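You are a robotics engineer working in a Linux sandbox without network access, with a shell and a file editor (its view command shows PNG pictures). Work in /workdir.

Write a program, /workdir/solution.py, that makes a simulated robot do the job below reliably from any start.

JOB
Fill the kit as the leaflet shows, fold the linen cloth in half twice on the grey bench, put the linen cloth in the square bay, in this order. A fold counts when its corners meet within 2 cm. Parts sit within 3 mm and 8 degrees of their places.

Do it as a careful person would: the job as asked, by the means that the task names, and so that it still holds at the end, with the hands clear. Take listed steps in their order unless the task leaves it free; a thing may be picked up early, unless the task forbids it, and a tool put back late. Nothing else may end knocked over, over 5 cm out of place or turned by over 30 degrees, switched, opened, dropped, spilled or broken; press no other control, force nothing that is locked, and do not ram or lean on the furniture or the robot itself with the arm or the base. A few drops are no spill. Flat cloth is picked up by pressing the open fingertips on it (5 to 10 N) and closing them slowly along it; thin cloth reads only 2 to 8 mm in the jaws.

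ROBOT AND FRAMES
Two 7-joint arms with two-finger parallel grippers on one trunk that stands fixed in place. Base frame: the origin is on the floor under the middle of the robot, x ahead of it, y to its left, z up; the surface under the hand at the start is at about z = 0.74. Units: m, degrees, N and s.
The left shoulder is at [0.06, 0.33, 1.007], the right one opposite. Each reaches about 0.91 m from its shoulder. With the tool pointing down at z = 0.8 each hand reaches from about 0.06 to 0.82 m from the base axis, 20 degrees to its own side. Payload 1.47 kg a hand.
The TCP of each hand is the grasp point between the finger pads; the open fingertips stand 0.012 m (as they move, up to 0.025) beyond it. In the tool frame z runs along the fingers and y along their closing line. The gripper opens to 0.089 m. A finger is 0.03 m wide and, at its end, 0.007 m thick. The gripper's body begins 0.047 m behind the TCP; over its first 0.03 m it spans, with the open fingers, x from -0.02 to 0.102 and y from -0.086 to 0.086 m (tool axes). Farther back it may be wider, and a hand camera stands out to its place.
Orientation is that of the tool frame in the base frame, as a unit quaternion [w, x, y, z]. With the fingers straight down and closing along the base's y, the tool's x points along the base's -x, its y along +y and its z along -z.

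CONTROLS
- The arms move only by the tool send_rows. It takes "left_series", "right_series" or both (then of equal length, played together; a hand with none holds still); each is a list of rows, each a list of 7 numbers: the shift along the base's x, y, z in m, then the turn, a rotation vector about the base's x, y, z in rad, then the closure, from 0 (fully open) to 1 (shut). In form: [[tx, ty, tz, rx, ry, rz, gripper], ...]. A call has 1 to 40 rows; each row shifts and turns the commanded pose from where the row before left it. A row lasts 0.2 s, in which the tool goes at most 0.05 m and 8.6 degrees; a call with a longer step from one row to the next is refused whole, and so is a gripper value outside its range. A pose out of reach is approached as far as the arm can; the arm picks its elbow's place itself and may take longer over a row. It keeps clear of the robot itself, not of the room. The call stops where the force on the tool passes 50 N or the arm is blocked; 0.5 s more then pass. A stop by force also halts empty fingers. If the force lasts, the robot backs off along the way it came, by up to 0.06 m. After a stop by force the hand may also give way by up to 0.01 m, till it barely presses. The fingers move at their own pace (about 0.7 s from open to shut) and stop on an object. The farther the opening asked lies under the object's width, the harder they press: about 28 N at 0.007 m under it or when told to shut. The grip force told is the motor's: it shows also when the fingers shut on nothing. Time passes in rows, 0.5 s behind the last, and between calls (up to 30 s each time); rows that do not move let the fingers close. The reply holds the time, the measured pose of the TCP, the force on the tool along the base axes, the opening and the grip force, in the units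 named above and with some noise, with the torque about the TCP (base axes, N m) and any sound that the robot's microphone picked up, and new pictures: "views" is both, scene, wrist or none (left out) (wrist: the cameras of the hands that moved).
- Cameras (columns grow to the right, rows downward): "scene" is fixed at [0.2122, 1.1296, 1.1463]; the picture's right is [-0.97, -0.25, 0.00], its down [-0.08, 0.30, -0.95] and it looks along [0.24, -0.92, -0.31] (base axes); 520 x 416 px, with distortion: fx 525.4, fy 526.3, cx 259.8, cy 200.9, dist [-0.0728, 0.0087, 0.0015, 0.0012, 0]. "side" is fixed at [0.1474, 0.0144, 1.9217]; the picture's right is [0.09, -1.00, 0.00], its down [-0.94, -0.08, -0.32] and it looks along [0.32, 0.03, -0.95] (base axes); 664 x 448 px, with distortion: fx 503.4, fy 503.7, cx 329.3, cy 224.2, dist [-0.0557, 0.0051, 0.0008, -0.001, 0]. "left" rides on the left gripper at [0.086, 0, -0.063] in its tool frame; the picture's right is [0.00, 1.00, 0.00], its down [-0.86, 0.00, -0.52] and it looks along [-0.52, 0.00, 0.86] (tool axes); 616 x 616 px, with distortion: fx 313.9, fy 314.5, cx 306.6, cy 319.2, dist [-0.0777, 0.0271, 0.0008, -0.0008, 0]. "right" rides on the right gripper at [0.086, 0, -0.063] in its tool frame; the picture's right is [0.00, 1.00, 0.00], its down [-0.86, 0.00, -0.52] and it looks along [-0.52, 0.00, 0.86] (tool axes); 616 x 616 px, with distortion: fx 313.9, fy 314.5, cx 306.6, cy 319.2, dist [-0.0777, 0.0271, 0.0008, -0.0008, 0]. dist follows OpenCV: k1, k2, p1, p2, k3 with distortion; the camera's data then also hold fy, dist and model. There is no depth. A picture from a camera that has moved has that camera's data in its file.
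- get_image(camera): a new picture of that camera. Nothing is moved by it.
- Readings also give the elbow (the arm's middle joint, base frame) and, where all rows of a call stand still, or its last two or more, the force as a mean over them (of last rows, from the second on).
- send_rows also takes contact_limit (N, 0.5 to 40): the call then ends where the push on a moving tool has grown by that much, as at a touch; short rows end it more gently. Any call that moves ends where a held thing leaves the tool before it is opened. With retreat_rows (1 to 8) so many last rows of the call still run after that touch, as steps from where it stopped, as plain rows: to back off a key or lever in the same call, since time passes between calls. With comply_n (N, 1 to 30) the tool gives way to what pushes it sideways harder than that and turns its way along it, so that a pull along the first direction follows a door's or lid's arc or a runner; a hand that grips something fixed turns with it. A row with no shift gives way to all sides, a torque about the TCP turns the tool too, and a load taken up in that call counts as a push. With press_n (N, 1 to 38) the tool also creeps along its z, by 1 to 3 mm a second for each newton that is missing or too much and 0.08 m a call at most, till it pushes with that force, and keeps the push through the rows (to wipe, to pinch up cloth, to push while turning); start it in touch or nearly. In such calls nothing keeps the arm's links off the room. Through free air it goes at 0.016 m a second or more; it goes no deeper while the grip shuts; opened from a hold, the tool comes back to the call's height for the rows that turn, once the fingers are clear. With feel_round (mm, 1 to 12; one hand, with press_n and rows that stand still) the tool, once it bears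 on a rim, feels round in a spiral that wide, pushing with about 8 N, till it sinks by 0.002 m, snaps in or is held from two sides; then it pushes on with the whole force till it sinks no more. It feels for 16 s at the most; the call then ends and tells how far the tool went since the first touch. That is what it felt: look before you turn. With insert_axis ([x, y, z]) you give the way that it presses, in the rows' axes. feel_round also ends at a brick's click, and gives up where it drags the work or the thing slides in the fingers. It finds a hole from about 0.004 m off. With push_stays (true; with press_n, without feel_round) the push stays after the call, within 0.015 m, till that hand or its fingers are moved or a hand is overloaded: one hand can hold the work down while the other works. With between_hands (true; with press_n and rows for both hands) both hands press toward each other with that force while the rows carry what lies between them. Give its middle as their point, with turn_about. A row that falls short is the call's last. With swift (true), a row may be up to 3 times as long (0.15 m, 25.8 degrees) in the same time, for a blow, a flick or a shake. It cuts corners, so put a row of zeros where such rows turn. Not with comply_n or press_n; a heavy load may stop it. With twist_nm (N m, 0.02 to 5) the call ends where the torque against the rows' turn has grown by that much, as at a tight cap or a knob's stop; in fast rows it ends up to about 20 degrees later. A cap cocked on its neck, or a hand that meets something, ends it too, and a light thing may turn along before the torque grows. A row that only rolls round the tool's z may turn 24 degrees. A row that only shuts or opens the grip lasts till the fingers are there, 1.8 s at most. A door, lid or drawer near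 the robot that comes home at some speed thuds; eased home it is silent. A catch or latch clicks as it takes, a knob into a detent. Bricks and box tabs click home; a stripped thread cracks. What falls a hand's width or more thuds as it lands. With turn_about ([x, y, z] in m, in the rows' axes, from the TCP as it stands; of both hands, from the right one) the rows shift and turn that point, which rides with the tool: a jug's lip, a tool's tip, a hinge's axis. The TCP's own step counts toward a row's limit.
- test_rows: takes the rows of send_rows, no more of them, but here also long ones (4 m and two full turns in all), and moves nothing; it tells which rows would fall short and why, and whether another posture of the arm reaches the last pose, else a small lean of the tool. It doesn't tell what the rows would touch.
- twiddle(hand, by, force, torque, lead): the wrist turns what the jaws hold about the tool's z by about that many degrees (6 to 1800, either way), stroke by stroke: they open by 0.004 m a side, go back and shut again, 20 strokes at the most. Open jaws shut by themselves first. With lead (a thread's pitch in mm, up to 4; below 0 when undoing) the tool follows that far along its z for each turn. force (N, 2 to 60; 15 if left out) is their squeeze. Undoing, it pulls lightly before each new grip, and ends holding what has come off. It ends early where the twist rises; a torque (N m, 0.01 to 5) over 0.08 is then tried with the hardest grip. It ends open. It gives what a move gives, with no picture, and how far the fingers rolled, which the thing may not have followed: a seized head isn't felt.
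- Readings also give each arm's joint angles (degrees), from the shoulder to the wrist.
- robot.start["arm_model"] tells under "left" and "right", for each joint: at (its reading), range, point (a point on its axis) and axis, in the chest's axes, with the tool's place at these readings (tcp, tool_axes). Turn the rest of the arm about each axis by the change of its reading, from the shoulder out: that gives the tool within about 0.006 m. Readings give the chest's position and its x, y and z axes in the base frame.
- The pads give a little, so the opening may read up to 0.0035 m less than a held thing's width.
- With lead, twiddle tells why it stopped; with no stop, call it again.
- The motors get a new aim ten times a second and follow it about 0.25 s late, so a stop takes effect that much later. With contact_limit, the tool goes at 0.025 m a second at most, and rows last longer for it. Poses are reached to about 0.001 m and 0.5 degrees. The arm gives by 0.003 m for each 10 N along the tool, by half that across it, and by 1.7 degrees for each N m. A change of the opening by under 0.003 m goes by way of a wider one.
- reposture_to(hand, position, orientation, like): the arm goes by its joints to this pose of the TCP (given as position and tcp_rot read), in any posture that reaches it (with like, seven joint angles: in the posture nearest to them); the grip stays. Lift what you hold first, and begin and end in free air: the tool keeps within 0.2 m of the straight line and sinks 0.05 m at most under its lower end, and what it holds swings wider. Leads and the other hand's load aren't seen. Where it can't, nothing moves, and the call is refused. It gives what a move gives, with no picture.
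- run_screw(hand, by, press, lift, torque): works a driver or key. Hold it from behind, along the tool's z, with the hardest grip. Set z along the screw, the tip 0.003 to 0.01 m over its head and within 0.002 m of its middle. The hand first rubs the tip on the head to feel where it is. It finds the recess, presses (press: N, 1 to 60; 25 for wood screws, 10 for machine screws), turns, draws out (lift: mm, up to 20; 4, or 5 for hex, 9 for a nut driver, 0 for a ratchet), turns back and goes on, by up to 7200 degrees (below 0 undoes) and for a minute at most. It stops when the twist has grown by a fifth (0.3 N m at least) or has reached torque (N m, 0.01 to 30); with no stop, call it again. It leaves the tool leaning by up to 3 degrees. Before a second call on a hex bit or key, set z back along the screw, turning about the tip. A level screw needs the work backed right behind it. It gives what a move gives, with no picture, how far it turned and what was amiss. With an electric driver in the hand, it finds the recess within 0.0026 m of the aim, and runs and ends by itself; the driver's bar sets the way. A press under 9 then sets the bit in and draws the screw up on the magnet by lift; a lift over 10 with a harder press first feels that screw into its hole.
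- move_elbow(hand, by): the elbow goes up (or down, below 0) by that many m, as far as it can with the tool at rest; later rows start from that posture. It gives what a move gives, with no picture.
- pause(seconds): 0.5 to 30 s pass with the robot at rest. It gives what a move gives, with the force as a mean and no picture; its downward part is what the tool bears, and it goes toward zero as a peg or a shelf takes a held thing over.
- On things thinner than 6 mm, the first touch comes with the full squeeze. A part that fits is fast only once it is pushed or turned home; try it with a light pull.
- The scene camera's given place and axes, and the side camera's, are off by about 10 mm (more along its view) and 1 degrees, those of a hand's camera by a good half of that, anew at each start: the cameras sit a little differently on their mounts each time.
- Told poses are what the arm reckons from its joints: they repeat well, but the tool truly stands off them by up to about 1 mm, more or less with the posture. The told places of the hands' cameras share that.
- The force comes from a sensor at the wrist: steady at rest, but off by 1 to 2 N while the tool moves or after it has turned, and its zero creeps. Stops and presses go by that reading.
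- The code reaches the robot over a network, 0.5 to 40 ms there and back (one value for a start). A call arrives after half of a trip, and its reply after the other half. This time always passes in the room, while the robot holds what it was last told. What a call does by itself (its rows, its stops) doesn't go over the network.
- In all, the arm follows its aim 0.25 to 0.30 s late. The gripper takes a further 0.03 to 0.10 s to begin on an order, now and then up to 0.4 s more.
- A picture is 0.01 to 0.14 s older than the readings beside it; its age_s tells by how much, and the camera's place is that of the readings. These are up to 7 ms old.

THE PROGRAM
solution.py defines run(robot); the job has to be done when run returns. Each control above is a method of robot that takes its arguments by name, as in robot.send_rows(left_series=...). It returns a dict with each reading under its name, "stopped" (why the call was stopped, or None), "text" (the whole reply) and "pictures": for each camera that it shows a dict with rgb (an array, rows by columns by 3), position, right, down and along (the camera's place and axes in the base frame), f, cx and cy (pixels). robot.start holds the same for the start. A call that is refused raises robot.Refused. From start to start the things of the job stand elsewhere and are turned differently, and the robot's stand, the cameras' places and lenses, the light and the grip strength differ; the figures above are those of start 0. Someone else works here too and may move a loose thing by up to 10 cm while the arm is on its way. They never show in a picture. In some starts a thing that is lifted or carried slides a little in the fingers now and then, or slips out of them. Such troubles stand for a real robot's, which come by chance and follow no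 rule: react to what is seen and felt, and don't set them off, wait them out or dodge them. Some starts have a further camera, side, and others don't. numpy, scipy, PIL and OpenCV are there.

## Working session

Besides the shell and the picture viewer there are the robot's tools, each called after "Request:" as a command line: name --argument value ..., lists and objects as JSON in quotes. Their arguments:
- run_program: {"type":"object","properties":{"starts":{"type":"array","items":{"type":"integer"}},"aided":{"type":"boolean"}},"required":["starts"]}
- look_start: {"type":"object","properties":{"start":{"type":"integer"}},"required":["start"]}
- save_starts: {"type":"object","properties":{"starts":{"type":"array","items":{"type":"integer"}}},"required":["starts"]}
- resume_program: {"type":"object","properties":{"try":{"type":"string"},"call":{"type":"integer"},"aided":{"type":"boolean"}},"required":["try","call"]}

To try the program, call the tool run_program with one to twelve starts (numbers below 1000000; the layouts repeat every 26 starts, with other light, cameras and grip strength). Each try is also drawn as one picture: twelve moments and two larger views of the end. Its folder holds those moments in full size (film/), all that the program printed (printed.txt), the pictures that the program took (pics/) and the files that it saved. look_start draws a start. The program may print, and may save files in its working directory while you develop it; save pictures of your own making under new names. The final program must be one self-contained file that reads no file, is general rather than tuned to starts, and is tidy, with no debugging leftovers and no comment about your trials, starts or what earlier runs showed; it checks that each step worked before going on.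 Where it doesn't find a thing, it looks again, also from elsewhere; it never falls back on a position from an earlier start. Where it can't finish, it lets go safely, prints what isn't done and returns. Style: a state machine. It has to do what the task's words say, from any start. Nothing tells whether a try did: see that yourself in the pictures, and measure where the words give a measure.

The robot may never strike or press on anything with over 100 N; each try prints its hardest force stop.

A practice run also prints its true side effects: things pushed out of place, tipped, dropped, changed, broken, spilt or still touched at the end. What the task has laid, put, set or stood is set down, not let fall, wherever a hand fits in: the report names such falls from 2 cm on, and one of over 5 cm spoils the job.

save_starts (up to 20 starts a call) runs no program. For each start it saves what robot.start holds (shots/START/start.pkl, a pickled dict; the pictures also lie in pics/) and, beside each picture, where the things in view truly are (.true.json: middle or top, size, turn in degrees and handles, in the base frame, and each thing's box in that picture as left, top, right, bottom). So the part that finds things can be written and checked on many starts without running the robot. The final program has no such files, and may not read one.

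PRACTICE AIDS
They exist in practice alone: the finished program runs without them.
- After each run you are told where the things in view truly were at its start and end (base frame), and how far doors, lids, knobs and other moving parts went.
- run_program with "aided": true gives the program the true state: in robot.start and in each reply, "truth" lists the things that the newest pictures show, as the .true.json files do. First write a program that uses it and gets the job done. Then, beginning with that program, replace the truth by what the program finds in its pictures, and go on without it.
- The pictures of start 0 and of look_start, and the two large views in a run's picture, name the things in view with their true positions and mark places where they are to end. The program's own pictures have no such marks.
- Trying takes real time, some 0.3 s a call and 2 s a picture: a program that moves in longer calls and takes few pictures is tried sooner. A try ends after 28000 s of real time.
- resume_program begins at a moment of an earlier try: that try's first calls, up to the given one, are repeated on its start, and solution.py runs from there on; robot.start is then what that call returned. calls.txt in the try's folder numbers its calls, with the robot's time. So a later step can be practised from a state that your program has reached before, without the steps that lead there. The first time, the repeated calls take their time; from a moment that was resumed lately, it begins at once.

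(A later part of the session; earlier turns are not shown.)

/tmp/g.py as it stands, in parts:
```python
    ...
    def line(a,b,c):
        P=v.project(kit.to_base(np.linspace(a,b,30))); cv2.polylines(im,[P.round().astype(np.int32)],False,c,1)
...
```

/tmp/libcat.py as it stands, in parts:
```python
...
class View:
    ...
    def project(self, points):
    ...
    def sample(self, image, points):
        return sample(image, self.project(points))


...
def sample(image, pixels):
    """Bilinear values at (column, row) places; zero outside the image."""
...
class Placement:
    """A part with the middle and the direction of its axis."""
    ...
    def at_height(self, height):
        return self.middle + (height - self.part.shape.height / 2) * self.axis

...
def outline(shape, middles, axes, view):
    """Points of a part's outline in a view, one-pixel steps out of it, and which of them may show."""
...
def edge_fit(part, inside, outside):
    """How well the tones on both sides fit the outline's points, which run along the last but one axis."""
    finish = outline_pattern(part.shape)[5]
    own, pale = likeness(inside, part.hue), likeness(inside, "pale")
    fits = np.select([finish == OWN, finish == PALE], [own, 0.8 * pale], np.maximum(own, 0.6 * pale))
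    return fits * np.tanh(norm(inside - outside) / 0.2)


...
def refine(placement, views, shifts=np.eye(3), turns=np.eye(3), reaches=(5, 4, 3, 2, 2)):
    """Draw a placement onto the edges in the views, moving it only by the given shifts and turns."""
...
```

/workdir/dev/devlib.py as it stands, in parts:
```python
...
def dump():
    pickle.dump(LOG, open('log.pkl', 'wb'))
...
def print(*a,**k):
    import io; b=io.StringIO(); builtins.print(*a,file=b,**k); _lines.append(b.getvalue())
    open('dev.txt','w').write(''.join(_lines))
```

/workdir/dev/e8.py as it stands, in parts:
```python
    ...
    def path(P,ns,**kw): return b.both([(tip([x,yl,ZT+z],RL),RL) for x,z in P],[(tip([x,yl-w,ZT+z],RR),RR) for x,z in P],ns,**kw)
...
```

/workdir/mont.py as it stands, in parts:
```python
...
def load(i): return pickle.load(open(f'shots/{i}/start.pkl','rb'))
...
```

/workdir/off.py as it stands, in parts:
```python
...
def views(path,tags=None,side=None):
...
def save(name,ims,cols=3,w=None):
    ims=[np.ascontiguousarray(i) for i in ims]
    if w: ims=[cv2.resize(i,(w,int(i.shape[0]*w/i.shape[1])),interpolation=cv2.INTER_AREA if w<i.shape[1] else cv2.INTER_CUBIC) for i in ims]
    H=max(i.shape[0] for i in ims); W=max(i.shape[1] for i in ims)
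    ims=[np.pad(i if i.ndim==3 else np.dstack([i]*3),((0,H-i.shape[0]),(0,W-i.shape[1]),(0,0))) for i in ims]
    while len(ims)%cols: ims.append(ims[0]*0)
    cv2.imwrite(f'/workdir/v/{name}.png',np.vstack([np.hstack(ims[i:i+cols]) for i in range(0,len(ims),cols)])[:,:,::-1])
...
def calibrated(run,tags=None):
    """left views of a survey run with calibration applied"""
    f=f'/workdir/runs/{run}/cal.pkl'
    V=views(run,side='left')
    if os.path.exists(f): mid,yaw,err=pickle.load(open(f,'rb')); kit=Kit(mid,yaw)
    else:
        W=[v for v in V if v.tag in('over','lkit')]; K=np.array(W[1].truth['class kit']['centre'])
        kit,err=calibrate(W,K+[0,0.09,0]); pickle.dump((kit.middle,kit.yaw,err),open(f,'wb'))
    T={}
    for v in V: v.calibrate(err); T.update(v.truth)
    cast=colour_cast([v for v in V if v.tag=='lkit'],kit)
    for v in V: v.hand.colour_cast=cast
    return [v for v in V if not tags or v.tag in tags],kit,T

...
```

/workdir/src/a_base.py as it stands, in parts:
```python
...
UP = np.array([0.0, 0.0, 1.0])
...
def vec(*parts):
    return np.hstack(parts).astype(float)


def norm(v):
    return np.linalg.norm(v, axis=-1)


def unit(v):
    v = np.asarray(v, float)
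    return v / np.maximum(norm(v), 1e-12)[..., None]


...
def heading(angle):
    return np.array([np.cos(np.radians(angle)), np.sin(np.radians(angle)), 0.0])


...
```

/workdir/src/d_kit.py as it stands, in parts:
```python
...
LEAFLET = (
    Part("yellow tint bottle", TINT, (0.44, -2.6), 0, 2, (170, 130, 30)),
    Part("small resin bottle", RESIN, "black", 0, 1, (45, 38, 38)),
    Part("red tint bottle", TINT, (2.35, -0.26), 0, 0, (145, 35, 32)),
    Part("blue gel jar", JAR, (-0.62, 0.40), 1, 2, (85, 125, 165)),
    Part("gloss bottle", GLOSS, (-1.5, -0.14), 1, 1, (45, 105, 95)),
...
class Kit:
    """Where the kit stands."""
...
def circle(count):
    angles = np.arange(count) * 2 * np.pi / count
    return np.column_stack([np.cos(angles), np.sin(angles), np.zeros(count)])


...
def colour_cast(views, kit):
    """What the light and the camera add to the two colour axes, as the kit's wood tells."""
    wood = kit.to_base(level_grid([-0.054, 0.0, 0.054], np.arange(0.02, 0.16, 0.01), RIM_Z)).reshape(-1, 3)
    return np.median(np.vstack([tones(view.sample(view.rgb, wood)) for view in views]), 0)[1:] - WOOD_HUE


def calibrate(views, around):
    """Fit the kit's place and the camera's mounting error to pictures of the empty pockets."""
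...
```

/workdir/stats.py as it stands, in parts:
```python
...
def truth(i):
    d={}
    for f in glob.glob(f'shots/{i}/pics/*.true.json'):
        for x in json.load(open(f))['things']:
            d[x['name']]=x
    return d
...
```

```bash
cd /workdir; for s in 0 14 18; do echo == $s; cut -c1-200 runs/020_start$s/dev.txt | head -70; done
```

```text
== 0
0 find_kit 
   kit [0.3 0.2] -0.050561743378669734 [ -5.    0.1  -9.7  10.  -12.4   3.2]
23 search_parts yellow tint bottle
    [('yell', 0.81, 0, 0.2), ('smal', 0.76, 0, 0.9), ('red ', 0.83, 0, 0.4), ('blue', 0.75, 0, 0.7), ('glos', 0.68, 0, 0.3), ('purp', 0.73, 0, 0.6), ('gree', 0.73, 0, 0.8), ('beig', 0.77, 0, 0.6), ('p
34 pick_part yellow tint bottle
   inhand true-prior [-2.  -0.4  0.7] 0 open 22.5
   shift [ 0.3 -0.3  0.4]
  ! 76.5 ['the left tool went since the first touch: [0.0011, 0.0002, 0.0]']
   true-target [0.7 1.3 0. ] 0
80 pick_part small resin bottle
   inhand true-prior [ 1.3  0.3 -3.1] 0 open 27.5
   shift [0.7 0.4 0.2]
   true-target [0.6 0.3 0. ] 0
105 pick_part red tint bottle
   inhand true-prior [ 0.1  0.1 -0.2] 0 open 22.7
   shift [0.5 0.4 0.2]
  ! 128.9 ['the left tool went since the first touch: [-0.0012, 0.0001, -0.0105]', 'stopped in row 2 (left hand): it sank and bears again, or is held from two sides; the commanded pose is now the meas
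   true-target [-0.4  0.3  0. ] 0
132 pick_part blue gel jar
   inhand true-prior [-1.4 -0.3 -0.3] 0 open 34.0
   shift [1.  0.3 0.6]
   true-target [ 0.7  0.3 -0.5] 0
154 pick_part gloss bottle
   inhand true-prior [ 0.8  0.  -0.5] 0 open 24.0
   shift [0.8 0.2 0.6]
  ! 182.3 ['the left tool went since the first touch: [-0.0032, 0.0005, 0.0003]', 'stopped in row 2 (left hand): it sank and bears again, or is held from two sides; the commanded pose is now the measu
PUT_PART: the gloss bottle does not show at its place
186 recover_part gloss bottle
187 inspect_part gloss bottle
INSPECT_PART: the gloss bottle is not where it was
194 recover_part gloss bottle
194 search_parts gloss bottle
    [('purp', 0.73, 0, 0.6), ('gree', 0.73, 0, 0.8), ('beig', 0.77, 0, 0.6), ('pink', 0.6, 0, 0.9), ('ring', 0.77, 0, 0.6), ('mixi', 0.95, 0, 0.4)]
207 search_parts gloss bottle
    [('purp', 0.73, 0, 0.6), ('gree', 0.73, 0, 0.8), ('beig', 0.77, 0, 0.6), ('pink', 0.6, 0, 0.9), ('ring', 0.77, 0, 0.6), ('mixi', 0.95, 0, 0.4)]
220 search_parts gloss bottle
    [('purp', 0.73, 0, 0.6), ('gree', 0.73, 0, 0.8), ('beig', 0.77, 0, 0.6), ('pink', 0.6, 0, 0.9), ('ring', 0.77, 0, 0.6), ('mixi', 0.95, 0, 0.4)]
233 search_parts gloss bottle
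    [('purp', 0.73, 0, 0.6), ('gree', 0.73, 0, 0.8), ('beig', 0.77, 0, 0.6), ('pink', 0.6, 0, 0.9), ('ring', 0.77, 0, 0.6), ('mixi', 0.95, 0, 0.4)]
245 search_parts gloss bottle
    [('purp', 0.73, 0, 0.6), ('gree', 0.73, 0, 0.8), ('beig', 0.77, 0, 0.6), ('pink', 0.6, 0, 0.9), ('ring', 0.77, 0, 0.6), ('mixi', 0.95, 0, 0.4)]
259 search_parts gloss bottle
    [('purp', 0.73, 0, 0.6), ('gree', 0.73, 0, 0.8), ('beig', 0.77, 0, 0.6), ('pink', 0.6, 0, 0.9), ('ring', 0.77, 0, 0.6), ('mixi', 0.95, 0, 0.4)]
272 search_parts gloss bottle
    [('purp', 0.73, 0, 0.6), ('gree', 0.73, 0, 0.8), ('beig', 0.77, 0, 0.6), ('pink', 0.6, 0, 0.9), ('ring', 0.77, 0, 0.6), ('mixi', 0.95, 0, 0.4), ('glos', 0.42, 0, 12.0)]
286 inspect_part gloss bottle
INSPECT_PART: the gloss bottle is not where it was
294 recover_part gloss bottle
294 search_parts gloss bottle
    [('purp', 0.73, 0, 0.6), ('gree', 0.73, 0, 0.8), ('beig', 0.77, 0, 0.6), ('pink', 0.6, 0, 0.9), ('ring', 0.77, 0, 0.6), ('mixi', 0.95, 0, 0.4)]
308 give_up gloss bottle
Not done
== 14
0 find_kit 
   kit [-1.3  1.7] -0.13442101394957737 [ -1.1  -0.5   5.8 -10.4   1.5   4.8]
22 search_parts yellow tint bottle
    [('yell', 0.81, 0, 1.7), ('smal', 0.69, 0, 1.3), ('red ', 0.79, 0, 1.4), ('blue', 0.67, 0, 1.6), ('glos', 0.54, 0, 1.5), ('purp', 0.75, 0, 1.0), ('gree', 0.72, 0, 1.0), ('pink', 0.67, 0, 1.4), ('r
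33 pick_part yellow tint bottle
   inhand true-prior [ 0.9 -0.2  0.6] 1 open 22.5
   shift [-0.1  0.  -0.2]
   true-target [ 1.3 -0.   0. ] 0
63 search_parts small resin bottle
    [('smal', 0.69, 0, 1.3), ('red ', 0.79, 0, 1.4), ('blue', 0.67, 0, 1.6), ('glos', 0.54, 0, 1.5), ('purp', 0.75, 0, 1.0), ('gree', 0.72, 0, 1.0), ('pink', 0.67, 0, 1.4), ('ring', 0.82, 0, 1.8), ('m
74 pick_part small resin bottle
   inhand true-prior [ 1.3 -0.1 -0.4] 0 open 27.6
   shift [-0.1  0.2  0. ]
PUT_PART: the small resin bottle does not show at its place
98 recover_part small resin bottle
98 inspect_part small resin bottle
INSPECT_PART: the small resin bottle is not where it was
104 recover_part small resin bottle
104 search_parts small resin bottle
    [('red ', 0.79, 0, 1.4), ('blue', 0.67, 0, 1.6), ('glos', 0.54, 0, 1.5), ('purp', 0.75, 0, 1.0), ('gree', 0.72, 0, 1.0), ('pink', 0.67, 0, 1.4), ('ring', 0.82, 0, 1.8), ('mixi', 0.83, 93, 1.0), ('
115 search_parts small resin bottle
    [('red ', 0.79, 0, 1.4), ('blue', 0.67, 0, 1.6), ('glos', 0.54, 0, 1.5), ('purp', 0.75, 0, 1.0), ('gree', 0.72, 0, 1.0), ('pink', 0.67, 0, 1.4), ('ring', 0.82, 0, 1.8), ('mixi', 0.83, 93, 1.0), ('
128 search_parts small resin bottle
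    [('red ', 0.79, 0, 1.4), ('blue', 0.67, 0, 1.6), ('glos', 0.54, 0, 1.5), ('purp', 0.75, 0, 1.0), ('gree', 0.72, 0, 1.0), ('pink', 0.67, 0, 1.4), ('ring', 0.82, 0, 1.8), ('mixi', 0.83, 93, 1.0), ('
140 search_parts small resin bottle
  ! 151.1 ['stops so far: 1, the hardest at 58 N', 'stopped in row 7 (right hand): the force on the tool passed its limit at 58 N (the readings are from after the stop) (hand on the other arm); the co
SEARCH_PARTS: stopped in row 7 (right hand): the force on the tool passed its limit at 58 N (the readings are from after the stop) (hand on the other arm); the commanded pose is now the measured one
151 recover_part small resin bottle
151 search_parts small resin bottle
  ! 156.4 ['stops so far: 1, the hardest at 58 N']
  ! 160.4 ['stops so far: 1, the hardest at 58 N']
  ! 164.4 ['stops so far: 1, the hardest at 58 N']
    [('red ', 0.79, 0, 1.4), ('blue', 0.67, 0, 1.6), ('glos', 0.54, 0, 1.5), ('purp', 0.75, 0, 1.0), ('gree', 0.72, 0, 1.0), ('pink', 0.67, 0, 1.4), ('ring', 0.82, 0, 1.8), ('mixi', 0.83, 93, 1.0), ('
164 search_parts small resin bottle
  ! 168.9 ['stops so far: 1, the hardest at 58 N']
  ! 172.8 ['stops so far: 1, the hardest at 58 N']
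  ! 176.8 ['stops so far: 1, the hardest at 58 N']
    [('red ', 0.79, 0, 1.4), ('blue', 0.67, 0, 1.6), ('glos', 0.54, 0, 1.5), ('purp', 0.75, 0, 1.0), ('gree', 0.72, 0, 1.0), ('pink', 0.67, 0, 1.4), ('ring', 0.82, 0, 1.8), ('mixi', 0.83, 93, 1.0), ('
177 search_parts small resin bottle
  ! 182.1 ['stops so far: 1, the hardest at 58 N']
  ! 185.8 ['stops so far: 1, the hardest at 58 N']
  ! 189.8 ['stops so far: 1, the hardest at 58 N']
    [('red ', 0.79, 0, 1.4), ('blue', 0.67, 0, 1.6), ('glos', 0.54, 0, 1.5), ('purp', 0.75, 0, 1.0), ('gree', 0.72, 0, 1.0), ('pink', 0.67, 0, 1.4), ('ring', 0.82, 0, 1.8), ('mixi', 0.83, 93, 1.0), ('
190 give_up small resin bottle
Not done
== 18
0 find_kit 
   kit [-0.1  1.2] 0.0323319874060755 [-1.2 -0.2 -2.1 -2.8  0.8 -0.2]
22 search_parts yellow tint bottle
    [('yell', 0.72, 0, 1.1), ('red ', 0.79, 0, 0.8), ('blue', 0.75, 0, 0.8), ('glos', 0.5, 0, 1.0), ('purp', 0.67, 0, 0.9), ('gree', 0.64, 0, 0.8), ('beig', 0.75, 0, 0.9), ('pink', 0.64, 0, 0.8), ('mi
34 pick_part yellow tint bottle
PICK_PART: the fingers met something beside the yellow tint bottle
49 recover_part yellow tint bottle
50 inspect_part yellow tint bottle
    0.65 [-0.   0.6  0. ] 0 0
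56 pick_part yellow tint bottle
PICK_PART: the fingers met something beside the yellow tint bottle
66 recover_part yellow tint bottle
68 inspect_part yellow tint bottle
    0.67 [-0.1  0.7  0. ] 0 0
74 pick_part yellow tint bottle
   inhand true-prior [ 0.9 -0.8 -0. ] 0 open 22.4
   shift [ 0.2 -0.2  0.4]
   true-target [-0.9 -0.7  0. ] 0
97 search_parts small resin bottle
    [('red ', 0.79, 0, 0.8), ('blue', 0.75, 0, 0.8), ('glos', 0.5, 0, 1.0), ('purp', 0.67, 0, 0.9), ('gree', 0.64, 0, 0.8), ('beig', 0.75, 0, 0.9), ('pink', 0.64, 0, 0.8), ('mixi', 0.95, 0, 0.8), ('sm
108 inspect_part small resin bottle
INSPECT_PART: the small resin bottle is not where it was
119 recover_part small resin bottle
121 search_parts small resin bottle
    [('red ', 0.79, 0, 0.8), ('blue', 0.75, 0, 0.8), ('glos', 0.5, 0, 1.0), ('purp', 0.67, 0, 0.9), ('gree', 0.64, 0, 0.8), ('beig', 0.75, 0, 0.9), ('pink', 0.64, 0, 0.8), ('mixi', 0.95, 0, 0.8), ('ri
134 inspect_part small resin bottle
INSPECT_PART: the small resin bottle is not where it was
143 recover_part small resin bottle
145 search_parts small resin bottle
    [('red ', 0.79, 0, 0.8), ('blue', 0.75, 0, 0.8), ('glos', 0.5, 0, 1.0), ('purp', 0.67, 0, 0.9), ('gree', 0.64, 0, 0.8), ('beig', 0.75, 0, 0.9), ('pink', 0.64, 0, 0.8), ('mixi', 0.95, 0, 0.8), ('ri
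158 inspect_part small resin bottle
    0.51 [-0.5  1.4 -0.9] 90 90
168 pick_part small resin bottle
   inhand true-prior [ 0.8  0.3 -0.5] 1 open 27.3
   shift [ 0.6  0.5 -0.1]
  ! 195.2 ['the left tool went since the first touch: [-0.0027, 0.0001, -0.0121]', 'stopped in row 2 (left hand): it sank and bears again, or is held from two sides; the commanded pose is now the meas
PUT_PART: the small resin bottle does not show at its place
199 recover_part small resin bottle
200 inspect_part small resin bottle
INSPECT_PART: the small resin bottle is not where it was
208 recover_part small resin bottle
208 search_parts small resin bottle
    [('red ', 0.79, 0, 0.8), ('blue', 0.75, 0, 0.8), ('glos', 0.5, 0, 1.0), ('purp', 0.67, 0, 0.9), ('gree', 0.64, 0, 0.8), ('beig', 0.75, 0, 0.9), ('pink', 0.64, 0, 0.8), ('mixi', 0.95, 0, 0.8), ('ri
220 search_parts small resin bottle
    [('red ', 0.79, 0, 0.8), ('blue', 0.75, 0, 0.8), ('glos', 0.5, 0, 1.0), ('purp', 0.67, 0, 0.9), ('gree', 0.64, 0, 0.8), ('beig', 0.75, 0, 0.9), ('pink', 0.64, 0, 0.8), ('mixi', 0.95, 0, 0.8), ('ri
236 search_parts small resin bottle
    [('red ', 0.79, 0, 0.8), ('blue', 0.75, 0, 0.8), ('glos', 0.5, 0, 1.0), ('purp', 0.67, 0, 0.9), ('gree', 0.64, 0, 0.8), ('beig', 0.75, 0, 0.9), ('pink', 0.64, 0, 0.8), ('mixi', 0.95, 0, 0.8), ('ri
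250 inspect_part small resin bottle
INSPECT_PART: the small resin bottle is not where it was
260 recover_part small resin bottle
262 search_parts small resin bottle
    [('red ', 0.79, 0, 0.8), ('blue', 0.75, 0, 0.8), ('glos', 0.5, 0, 1.0), ('purp', 0.67, 0, 0.9), ('gree', 0.64, 0, 0.8), ('beig', 0.75, 0, 0.9), ('pink', 0.64, 0, 0.8), ('mixi', 0.95, 0, 0.8), ('ri
274 inspect_part small resin bottle
INSPECT_PART: the small resin bottle is not where it was
284 recover_part small resin bottle
286 search_parts small resin bottle
    [('red ', 0.79, 0, 0.8), ('blue', 0.75, 0, 0.8), ('glos', 0.5, 0, 1.0), ('purp', 0.67, 0, 0.9), ('gree', 0.64, 0, 0.8), ('beig', 0.75, 0, 0.9), ('pink', 0.64, 0, 0.8), ('mixi', 0.95, 0, 0.8), ('ri
299 inspect_part small resin bottle
INSPECT_PART: the small resin bottle is not where it was
309 recover_part small resin bottle
311 give_up small resin bottle
Not done
```

```bash
cd /workdir; cat >> off.py <<'E'

def logged(run):
    """views of a Job run with calibration and cast as the program had them, and the kit"""
    V=views(run); K=None
    W=[v for v in V if v.tag.startswith('find_kit') and v.hand.side=='left']
    f=f'/workdir/runs/{run}/cal.pkl'
    if os.path.exists(f): mid,yaw,err=pickle.load(open(f,'rb')); kit=Kit(mid,yaw)
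    else:
        kit,err=calibrate(W[-5:],np.array(W[-1].truth['class kit']['centre'])+[0,0.09,0]); pickle.dump((kit.middle,kit.yaw,err),open(f,'wb'))
    for v in W: v.calibrate(err)
    cast=colour_cast(W[-5:],kit); T={}
    for v in V:
        if v.hand.side=='left': v.hand.colour_cast=cast
        T.update(v.truth); v.all=dict(T)
    return V,kit
def P(n): return [q for q in LEAFLET if q.name.startswith(n)][0]
def closeup(v,pl,half=0.06,size=480,dots=True):
    c=v.project(pl.middle); r=half*v.focal[0]/((pl.middle-v.place)@v.axes[:,2]); k=size/(2*r)
    M=np.array([[k,0,size/2-k*c[0]],[0,k,size/2-k*c[1]]]); im=cv2.warpAffine(v.rgb,M,(size,size),flags=cv2.INTER_CUBIC)
    if dots:
        pts,out,sh=outline(pl.part.shape,pl.middle,pl.axis,v)
        f=edge_fit(pl.part,*(v.sample(v.tones,pts+w*out) for w in(-1.5,1.5)))
        for q,ff in zip(v.project(pts[sh]),f[sh]): cv2.circle(im,tuple((M@[*q,1]).round().astype(int)),2,(int(255*(1-ff)),int(255*ff),0),-1)
    return im
E
cat > /tmp/a.py <<'E'
from off import *
ims=[]
for run,n in (('020_start0','gloss'),('020_start14','small'),('020_start18','small')):
    V,kit=logged(run); p=P(n)
    W=[v for v in V if v.tag==f'put_part {p.name}'][-1:]+[v for v in V if v.tag==f'inspect_part {p.name}'][:2]
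    for v in W:
        t=v.all[p.name]; c=np.array(t['centre'])
        pl=Placement(p,c,UP if t['tilt']<5 else vec(1,0,0))
        if t['tilt']>5: pl=max([refine(Placement(p,c,heading(a)),W[1:]) for a in range(0,360,30)],key=lambda q:q.score)
        else: pl=refine(pl,[v],np.eye(3)[:2],[])
        print(run,v.tag,round(pl.score,2),(pl.middle-c)*1000); ims.append(closeup(v,pl))
save('a',ims,3)
E
PYTHONPATH=. python3 /tmp/a.py
```

```text
Traceback (most recent call last):
  File "/tmp/a.py", line 1, in <module>
    from off import *
  File "/workdir/off.py", line 2, in <module>
    import pickle,glob,cv2,numpy as np,types,sys
ModuleNotFoundError: No module named 'cv2'
```

View /workdir/v/a.png

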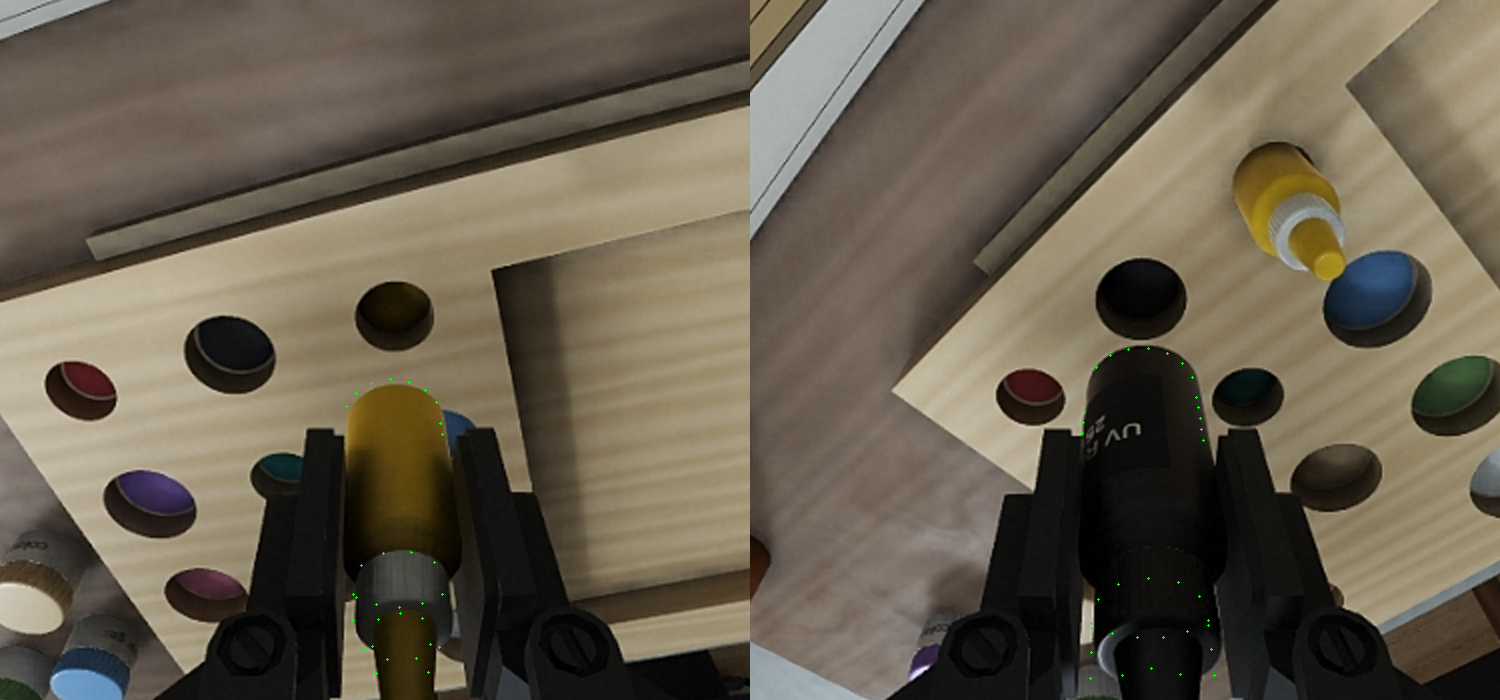

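```bash
cd /workdir; echo $PYTHONPATH; cat > py <<'E'
#!/bin/bash
cd /workdir; PYTHONPATH=$PYTHONPATH:/workdir python3 "$@"
E
chmod +x py; ./py /tmp/a.py
```

```text
020_start0 put_part gloss bottle 0.33 [ 0.8365 -1.3097  0.    ]
020_start0 inspect_part gloss bottle 0.33 [-0.1047 -0.8966  0.    ]
020_start0 inspect_part gloss bottle 0.38 [ 0.6293 -0.8078  0.    ]
020_start14 put_part small resin bottle 0.29 [ 1.0356 -1.9418  0.    ]
020_start14 inspect_part small resin bottle 0.29 [ 2.5471 -0.7503  0.    ]
020_start14 inspect_part small resin bottle 0.25 [-1.3383 -3.8111  0.    ]
020_start18 put_part small resin bottle 0.16 [1.2391 2.015  0.    ]
020_start18 inspect_part small resin bottle 0.61 [-0.7059  0.9843 -1.5495]
020_start18 inspect_part small resin bottle 0.61 [-0.7059  0.9843 -1.5495]
```

View /workdir/v/a.png

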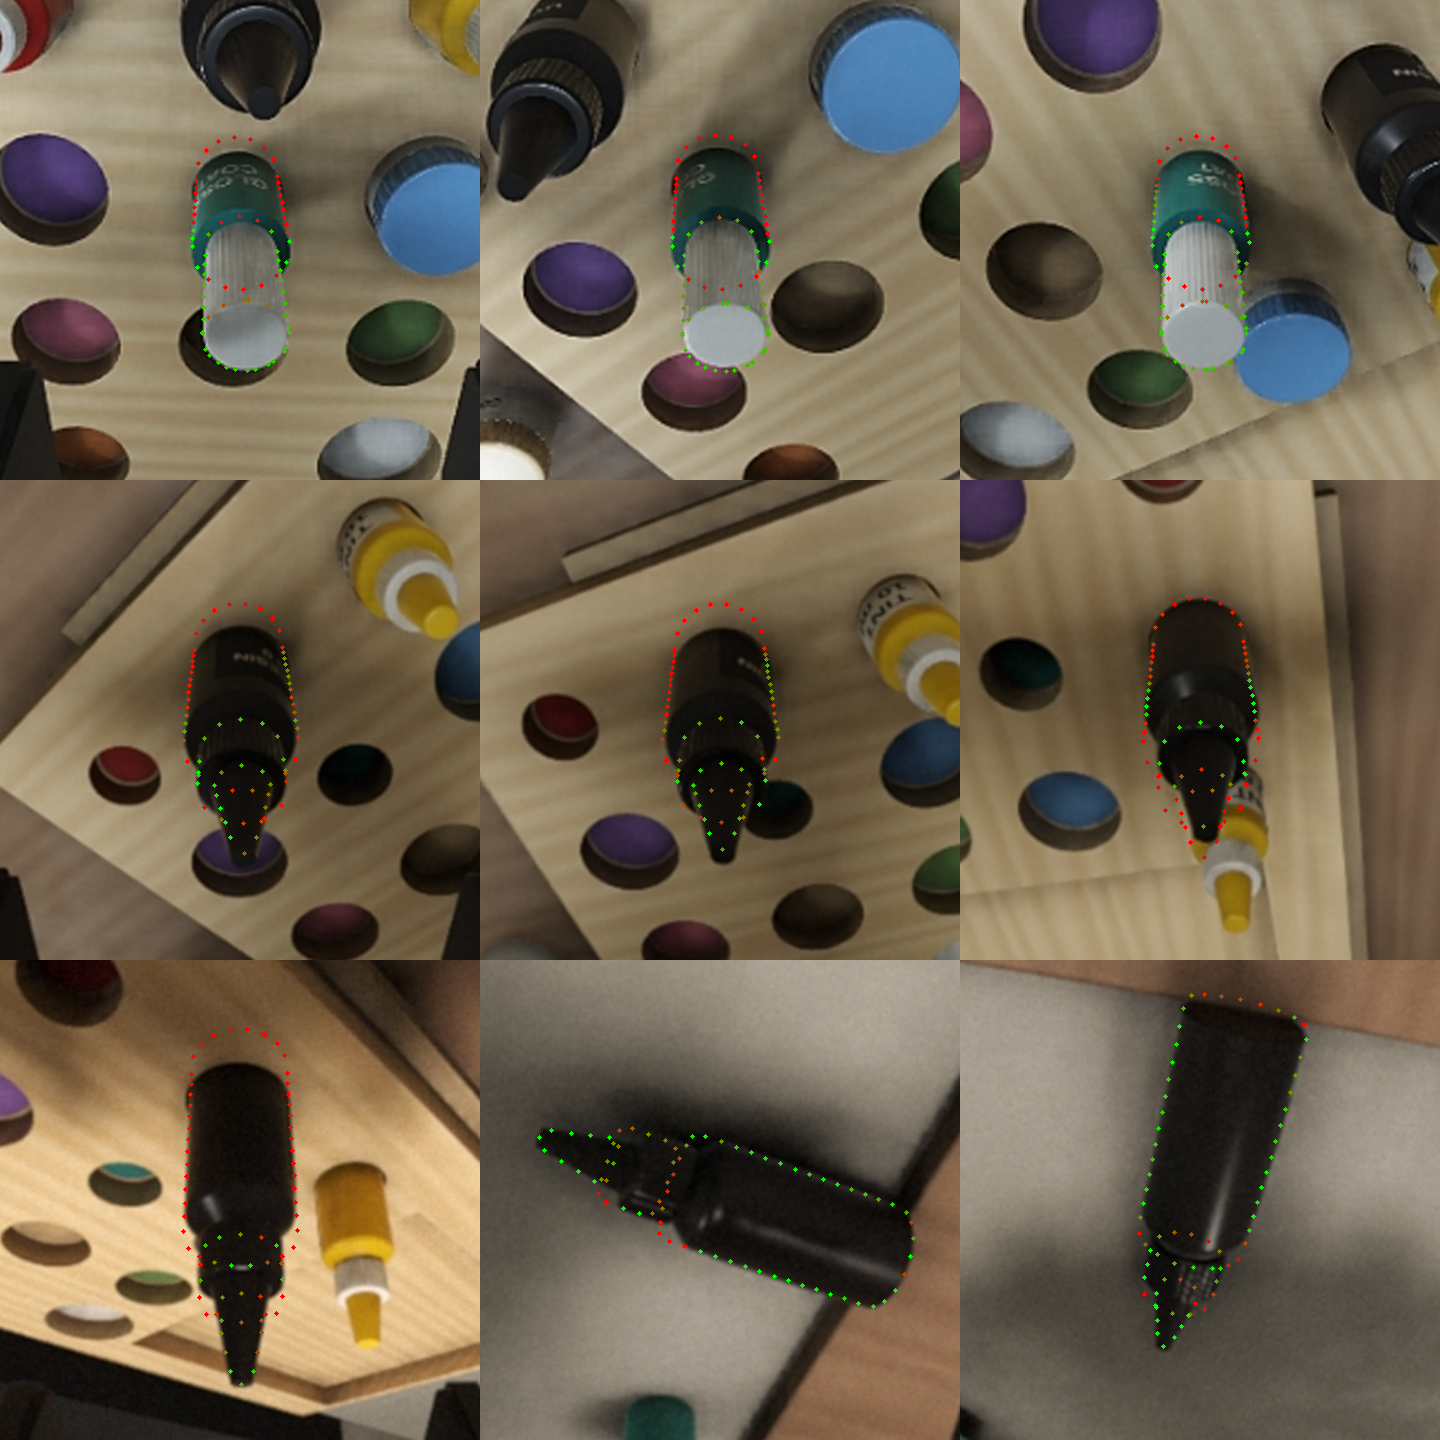

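```bash
cd /workdir; cat > /tmp/a.py <<'E'
from off import *
def rect(v,pl):
    side=unit(np.cross(pl.axis,v.place-pl.middle)); H=pl.part.shape.height
    hs=np.arange(0.1,-0.006,-0.000125); us=np.arange(-0.02,0.02,0.000125)
    pts=pl.at_height(0)+hs[:,None,None]*pl.axis+us[None,:,None]*side
    im=np.clip((v.sample(v.rgb,pts)/255.)**0.6*280,0,255).astype(np.uint8).copy()
    for h in range(0,100,10): y=int((0.1-h/1000)/0.000125); cv2.line(im,(0,y),(25,y),(255,0,0),1); cv2.putText(im,str(h),(2,y-2),0,0.4,(255,0,0))
    for lo,w,hi,n,_ in pl.part.shape.bands:
        for s in(-1,1): cv2.line(im,(int(160+s*w*8),int(800-lo*8)),(int(160+s*n*8),int(800-hi*8)),(0,255,0),1)
    return im
ims=[]
V,kit=logged('020_start18'); p=P('small'); W=[v for v in V if v.tag=='inspect_part small resin bottle']
c=np.array(W[0].all[p.name]['centre'])
for v in W[:1]+W[4:5]:
    pl=max([refine(Placement(p,c,heading(a)),W[:2]) for a in range(0,360,30)],key=lambda q:q.score); pl=refine(pl,[v],np.eye(3)[:2],UP); ims.append(rect(v,pl))
V,kit=logged('020_start1'); p=P('red'); W=[v for v in V if v.tag.startswith('inspect_part red') or v.tag.startswith('search')]
print([v.tag for v in V]); c=np.array(W[0].all[p.name]['centre'])
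pl=max([refine(Placement(p,c,heading(a)),W[:3]) for a in range(0,360,30)],key=lambda q:q.score)
W=sorted(W,key=lambda v:norm(v.place-c))
for v in W[:1]: pl=refine(pl,[v],np.eye(3)[:2],UP); ims.append(rect(v,pl))
for run in ('020_start18','020_start5'):
    V,kit=logged(run); p=P('gloss'); c=np.array(V[-1].all[p.name]['centre'])
    W=[v for v in V if abs(v.project(c)-308).max()<250]; v=min(W,key=lambda v:norm(v.place-c)*(0.3+unit(v.place-c)[2])); print(norm(v.place-c),unit(v.place-c))
    ims.append(rect(v,refine(Placement(p,c,UP),[v],np.eye(3)[:2],[])))
save('a',ims,5)
E
./py /tmp/a.py;  for s in 1 2 5; do grep -v '^  *\[(' runs/020_start$s/dev.txt | head -32 | cut -c1-150; done
```

```text
['find_kit ', 'find_kit ', 'find_kit ', 'find_kit ', 'find_kit ', 'search_parts yellow tint bottle', 'search_parts yellow tint bottle', 'search_parts yellow tint bottle', 'pick_part yellow tint bottle', 'put_part yellow tint bottle', 'put_part yellow tint bottle', 'inspect_part small resin bottle', 'inspect_part small resin bottle', 'pick_part small resin bottle', 'put_part small resin bottle', 'put_part small resin bottle', 'inspect_part small resin bottle', 'inspect_part small resin bottle', 'search_parts small resin bottle', 'search_parts small resin bottle', 'search_parts small resin bottle', 'search_parts small resin bottle', 'search_parts small resin bottle', 'search_parts small resin bottle', 'search_parts small resin bottle', 'search_parts small resin bottle', 'search_parts small resin bottle', 'search_parts small resin bottle', 'search_parts small resin bottle', 'search_parts small resin bottle', 'inspect_part small resin bottle', 'inspect_part small resin bottle', 'search_parts small resin bottle', 'search_parts small resin bottle', 'search_parts small resin bottle', 'search_parts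 small resin bottle', 'search_parts small resin bottle', 'search_parts small resin bottle', 'inspect_part small resin bottle', 'inspect_part small resin bottle', 'search_parts small resin bottle', 'search_parts small resin bottle', 'search_parts small resin bottle', 'search_parts small resin bottle', 'search_parts small resin bottle', 'search_parts small resin bottle']
0.17311719039357898 [ 0.6329 -0.3624  0.6842]
0.31008220052102003 [ 0.8421 -0.1184  0.5262]
0 find_kit 
   kit [1.1 1.1] -0.0038119301366604033 [  3.5   0.4  -2.   -9.   -0.5 -10.7]
22 search_parts yellow tint bottle
33 pick_part yellow tint bottle
   inhand true-prior [-0.7  0.7 -0.4] 0 open 22.9
   shift [ 0.3 -0.1  0.1]
  ! 63.1 ['the left tool went since the first touch: [0.0001, 0.0003, -0.0103]', 'stopped in row 2 (left hand): it sank and bears again, or is held fr
   true-target [-1.1  0.4  0. ] 0
67 inspect_part small resin bottle
    0.65 [1. 1. 0.] 0 0
76 pick_part small resin bottle
   inhand true-prior [ 0.6  0.3 -0.2] 0 open 27.2
   shift [0.1 0.4 0.6]
  ! 112.9 ['the left tool went since the first touch: [0.0004, -0.0023, -0.0001]']
PUT_PART: the small resin bottle does not show at its place
117 recover_part small resin bottle
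117 inspect_part small resin bottle
INSPECT_PART: the small resin bottle is not where it was
124 recover_part small resin bottle
124 search_parts small resin bottle
135 search_parts small resin bottle
148 search_parts small resin bottle
162 search_parts small resin bottle
173 inspect_part small resin bottle
INSPECT_PART: the small resin bottle is not where it was
182 recover_part small resin bottle
184 search_parts small resin bottle
196 search_parts small resin bottle
210 inspect_part small resin bottle
INSPECT_PART: the small resin bottle is not where it was
220 recover_part small resin bottle
222 search_parts small resin bottle
0 find_kit 
   kit [-0.1  1.6] 0.12969589161485112 [ -0.4  -1.4 -12.    6.7  -6.2  -0.5]
22 search_parts yellow tint bottle
33 pick_part yellow tint bottle
   inhand true-prior [-2.   1.   1.6] 0 open 22.9
   shift [-0.2  0.3 -0.4]
  ! 61.2 ['the left tool went since the first touch: [-0.0002, -0.0006, -0.0103]', 'stopped in row 2 (left hand): it sank and bears again, or is held 
   true-target [ 0.2 -0.3  0. ] 0
65 pick_part small resin bottle
   inhand true-prior [-0.7  0.8 -0.2] 0 open 27.5
   shift [-0.8  0.9  0. ]
PUT_PART: the small resin bottle does not show at its place
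86 recover_part small resin bottle
86 inspect_part small resin bottle
INSPECT_PART: the small resin bottle is not where it was
92 recover_part small resin bottle
92 search_parts small resin bottle
103 inspect_part small resin bottle
    0.48 [-265.4  153.   -55.8] 91 0
111 pick_part small resin bottle
PICK_PART: no way to grip the small resin bottle
111 recover_part small resin bottle
111 inspect_part small resin bottle
INSPECT_PART: the small resin bottle is not where it was
116 recover_part small resin bottle
118 search_parts small resin bottle
130 inspect_part small resin bottle
INSPECT_PART: the small resin bottle is not where it was
140 recover_part small resin bottle
142 search_parts small resin bottle
155 inspect_part small resin bottle
INSPECT_PART: the small resin bottle is not where it was
0 find_kit 
   kit [0.8 0.4] 0.08763933300453008 [ -2.9   4.4 -10.1   0.1   0.9   1.6]
23 search_parts yellow tint bottle
34 pick_part yellow tint bottle
   inhand true-prior [-1.9 -0.9 -0.5] 0 open 22.3
   shift [-0.4 -0.1 -0.2]
  ! 73.0 ['the left tool went since the first touch: [0.0021, -0.0031, -0.0126]', 'stopped in row 2 (left hand): it sank and bears again, or is held f
   true-target [0.3 1.  0. ] 0
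76 inspect_part small resin bottle
    0.49 [ 0.6 -0.1  0. ] 0 0
84 pick_part small resin bottle
   inhand true-prior [-0.7 -0.2  0.1] 1 open 27.6
   shift [0.4 0.3 0.4]
  ! 120.3 ['the left tool went since the first touch: [-0.0008, 0.0004, -0.0007]']
PUT_PART: the small resin bottle does not show at its place
124 recover_part small resin bottle
124 inspect_part small resin bottle
INSPECT_PART: the small resin bottle is not where it was
131 recover_part small resin bottle
131 search_parts small resin bottle
144 search_parts small resin bottle
157 search_parts small resin bottle
170 search_parts small resin bottle
184 search_parts small resin bottle
198 search_parts small resin bottle
213 search_parts small resin bottle
226 search_parts small resin bottle
239 give_up small resin bottle
Not done
```

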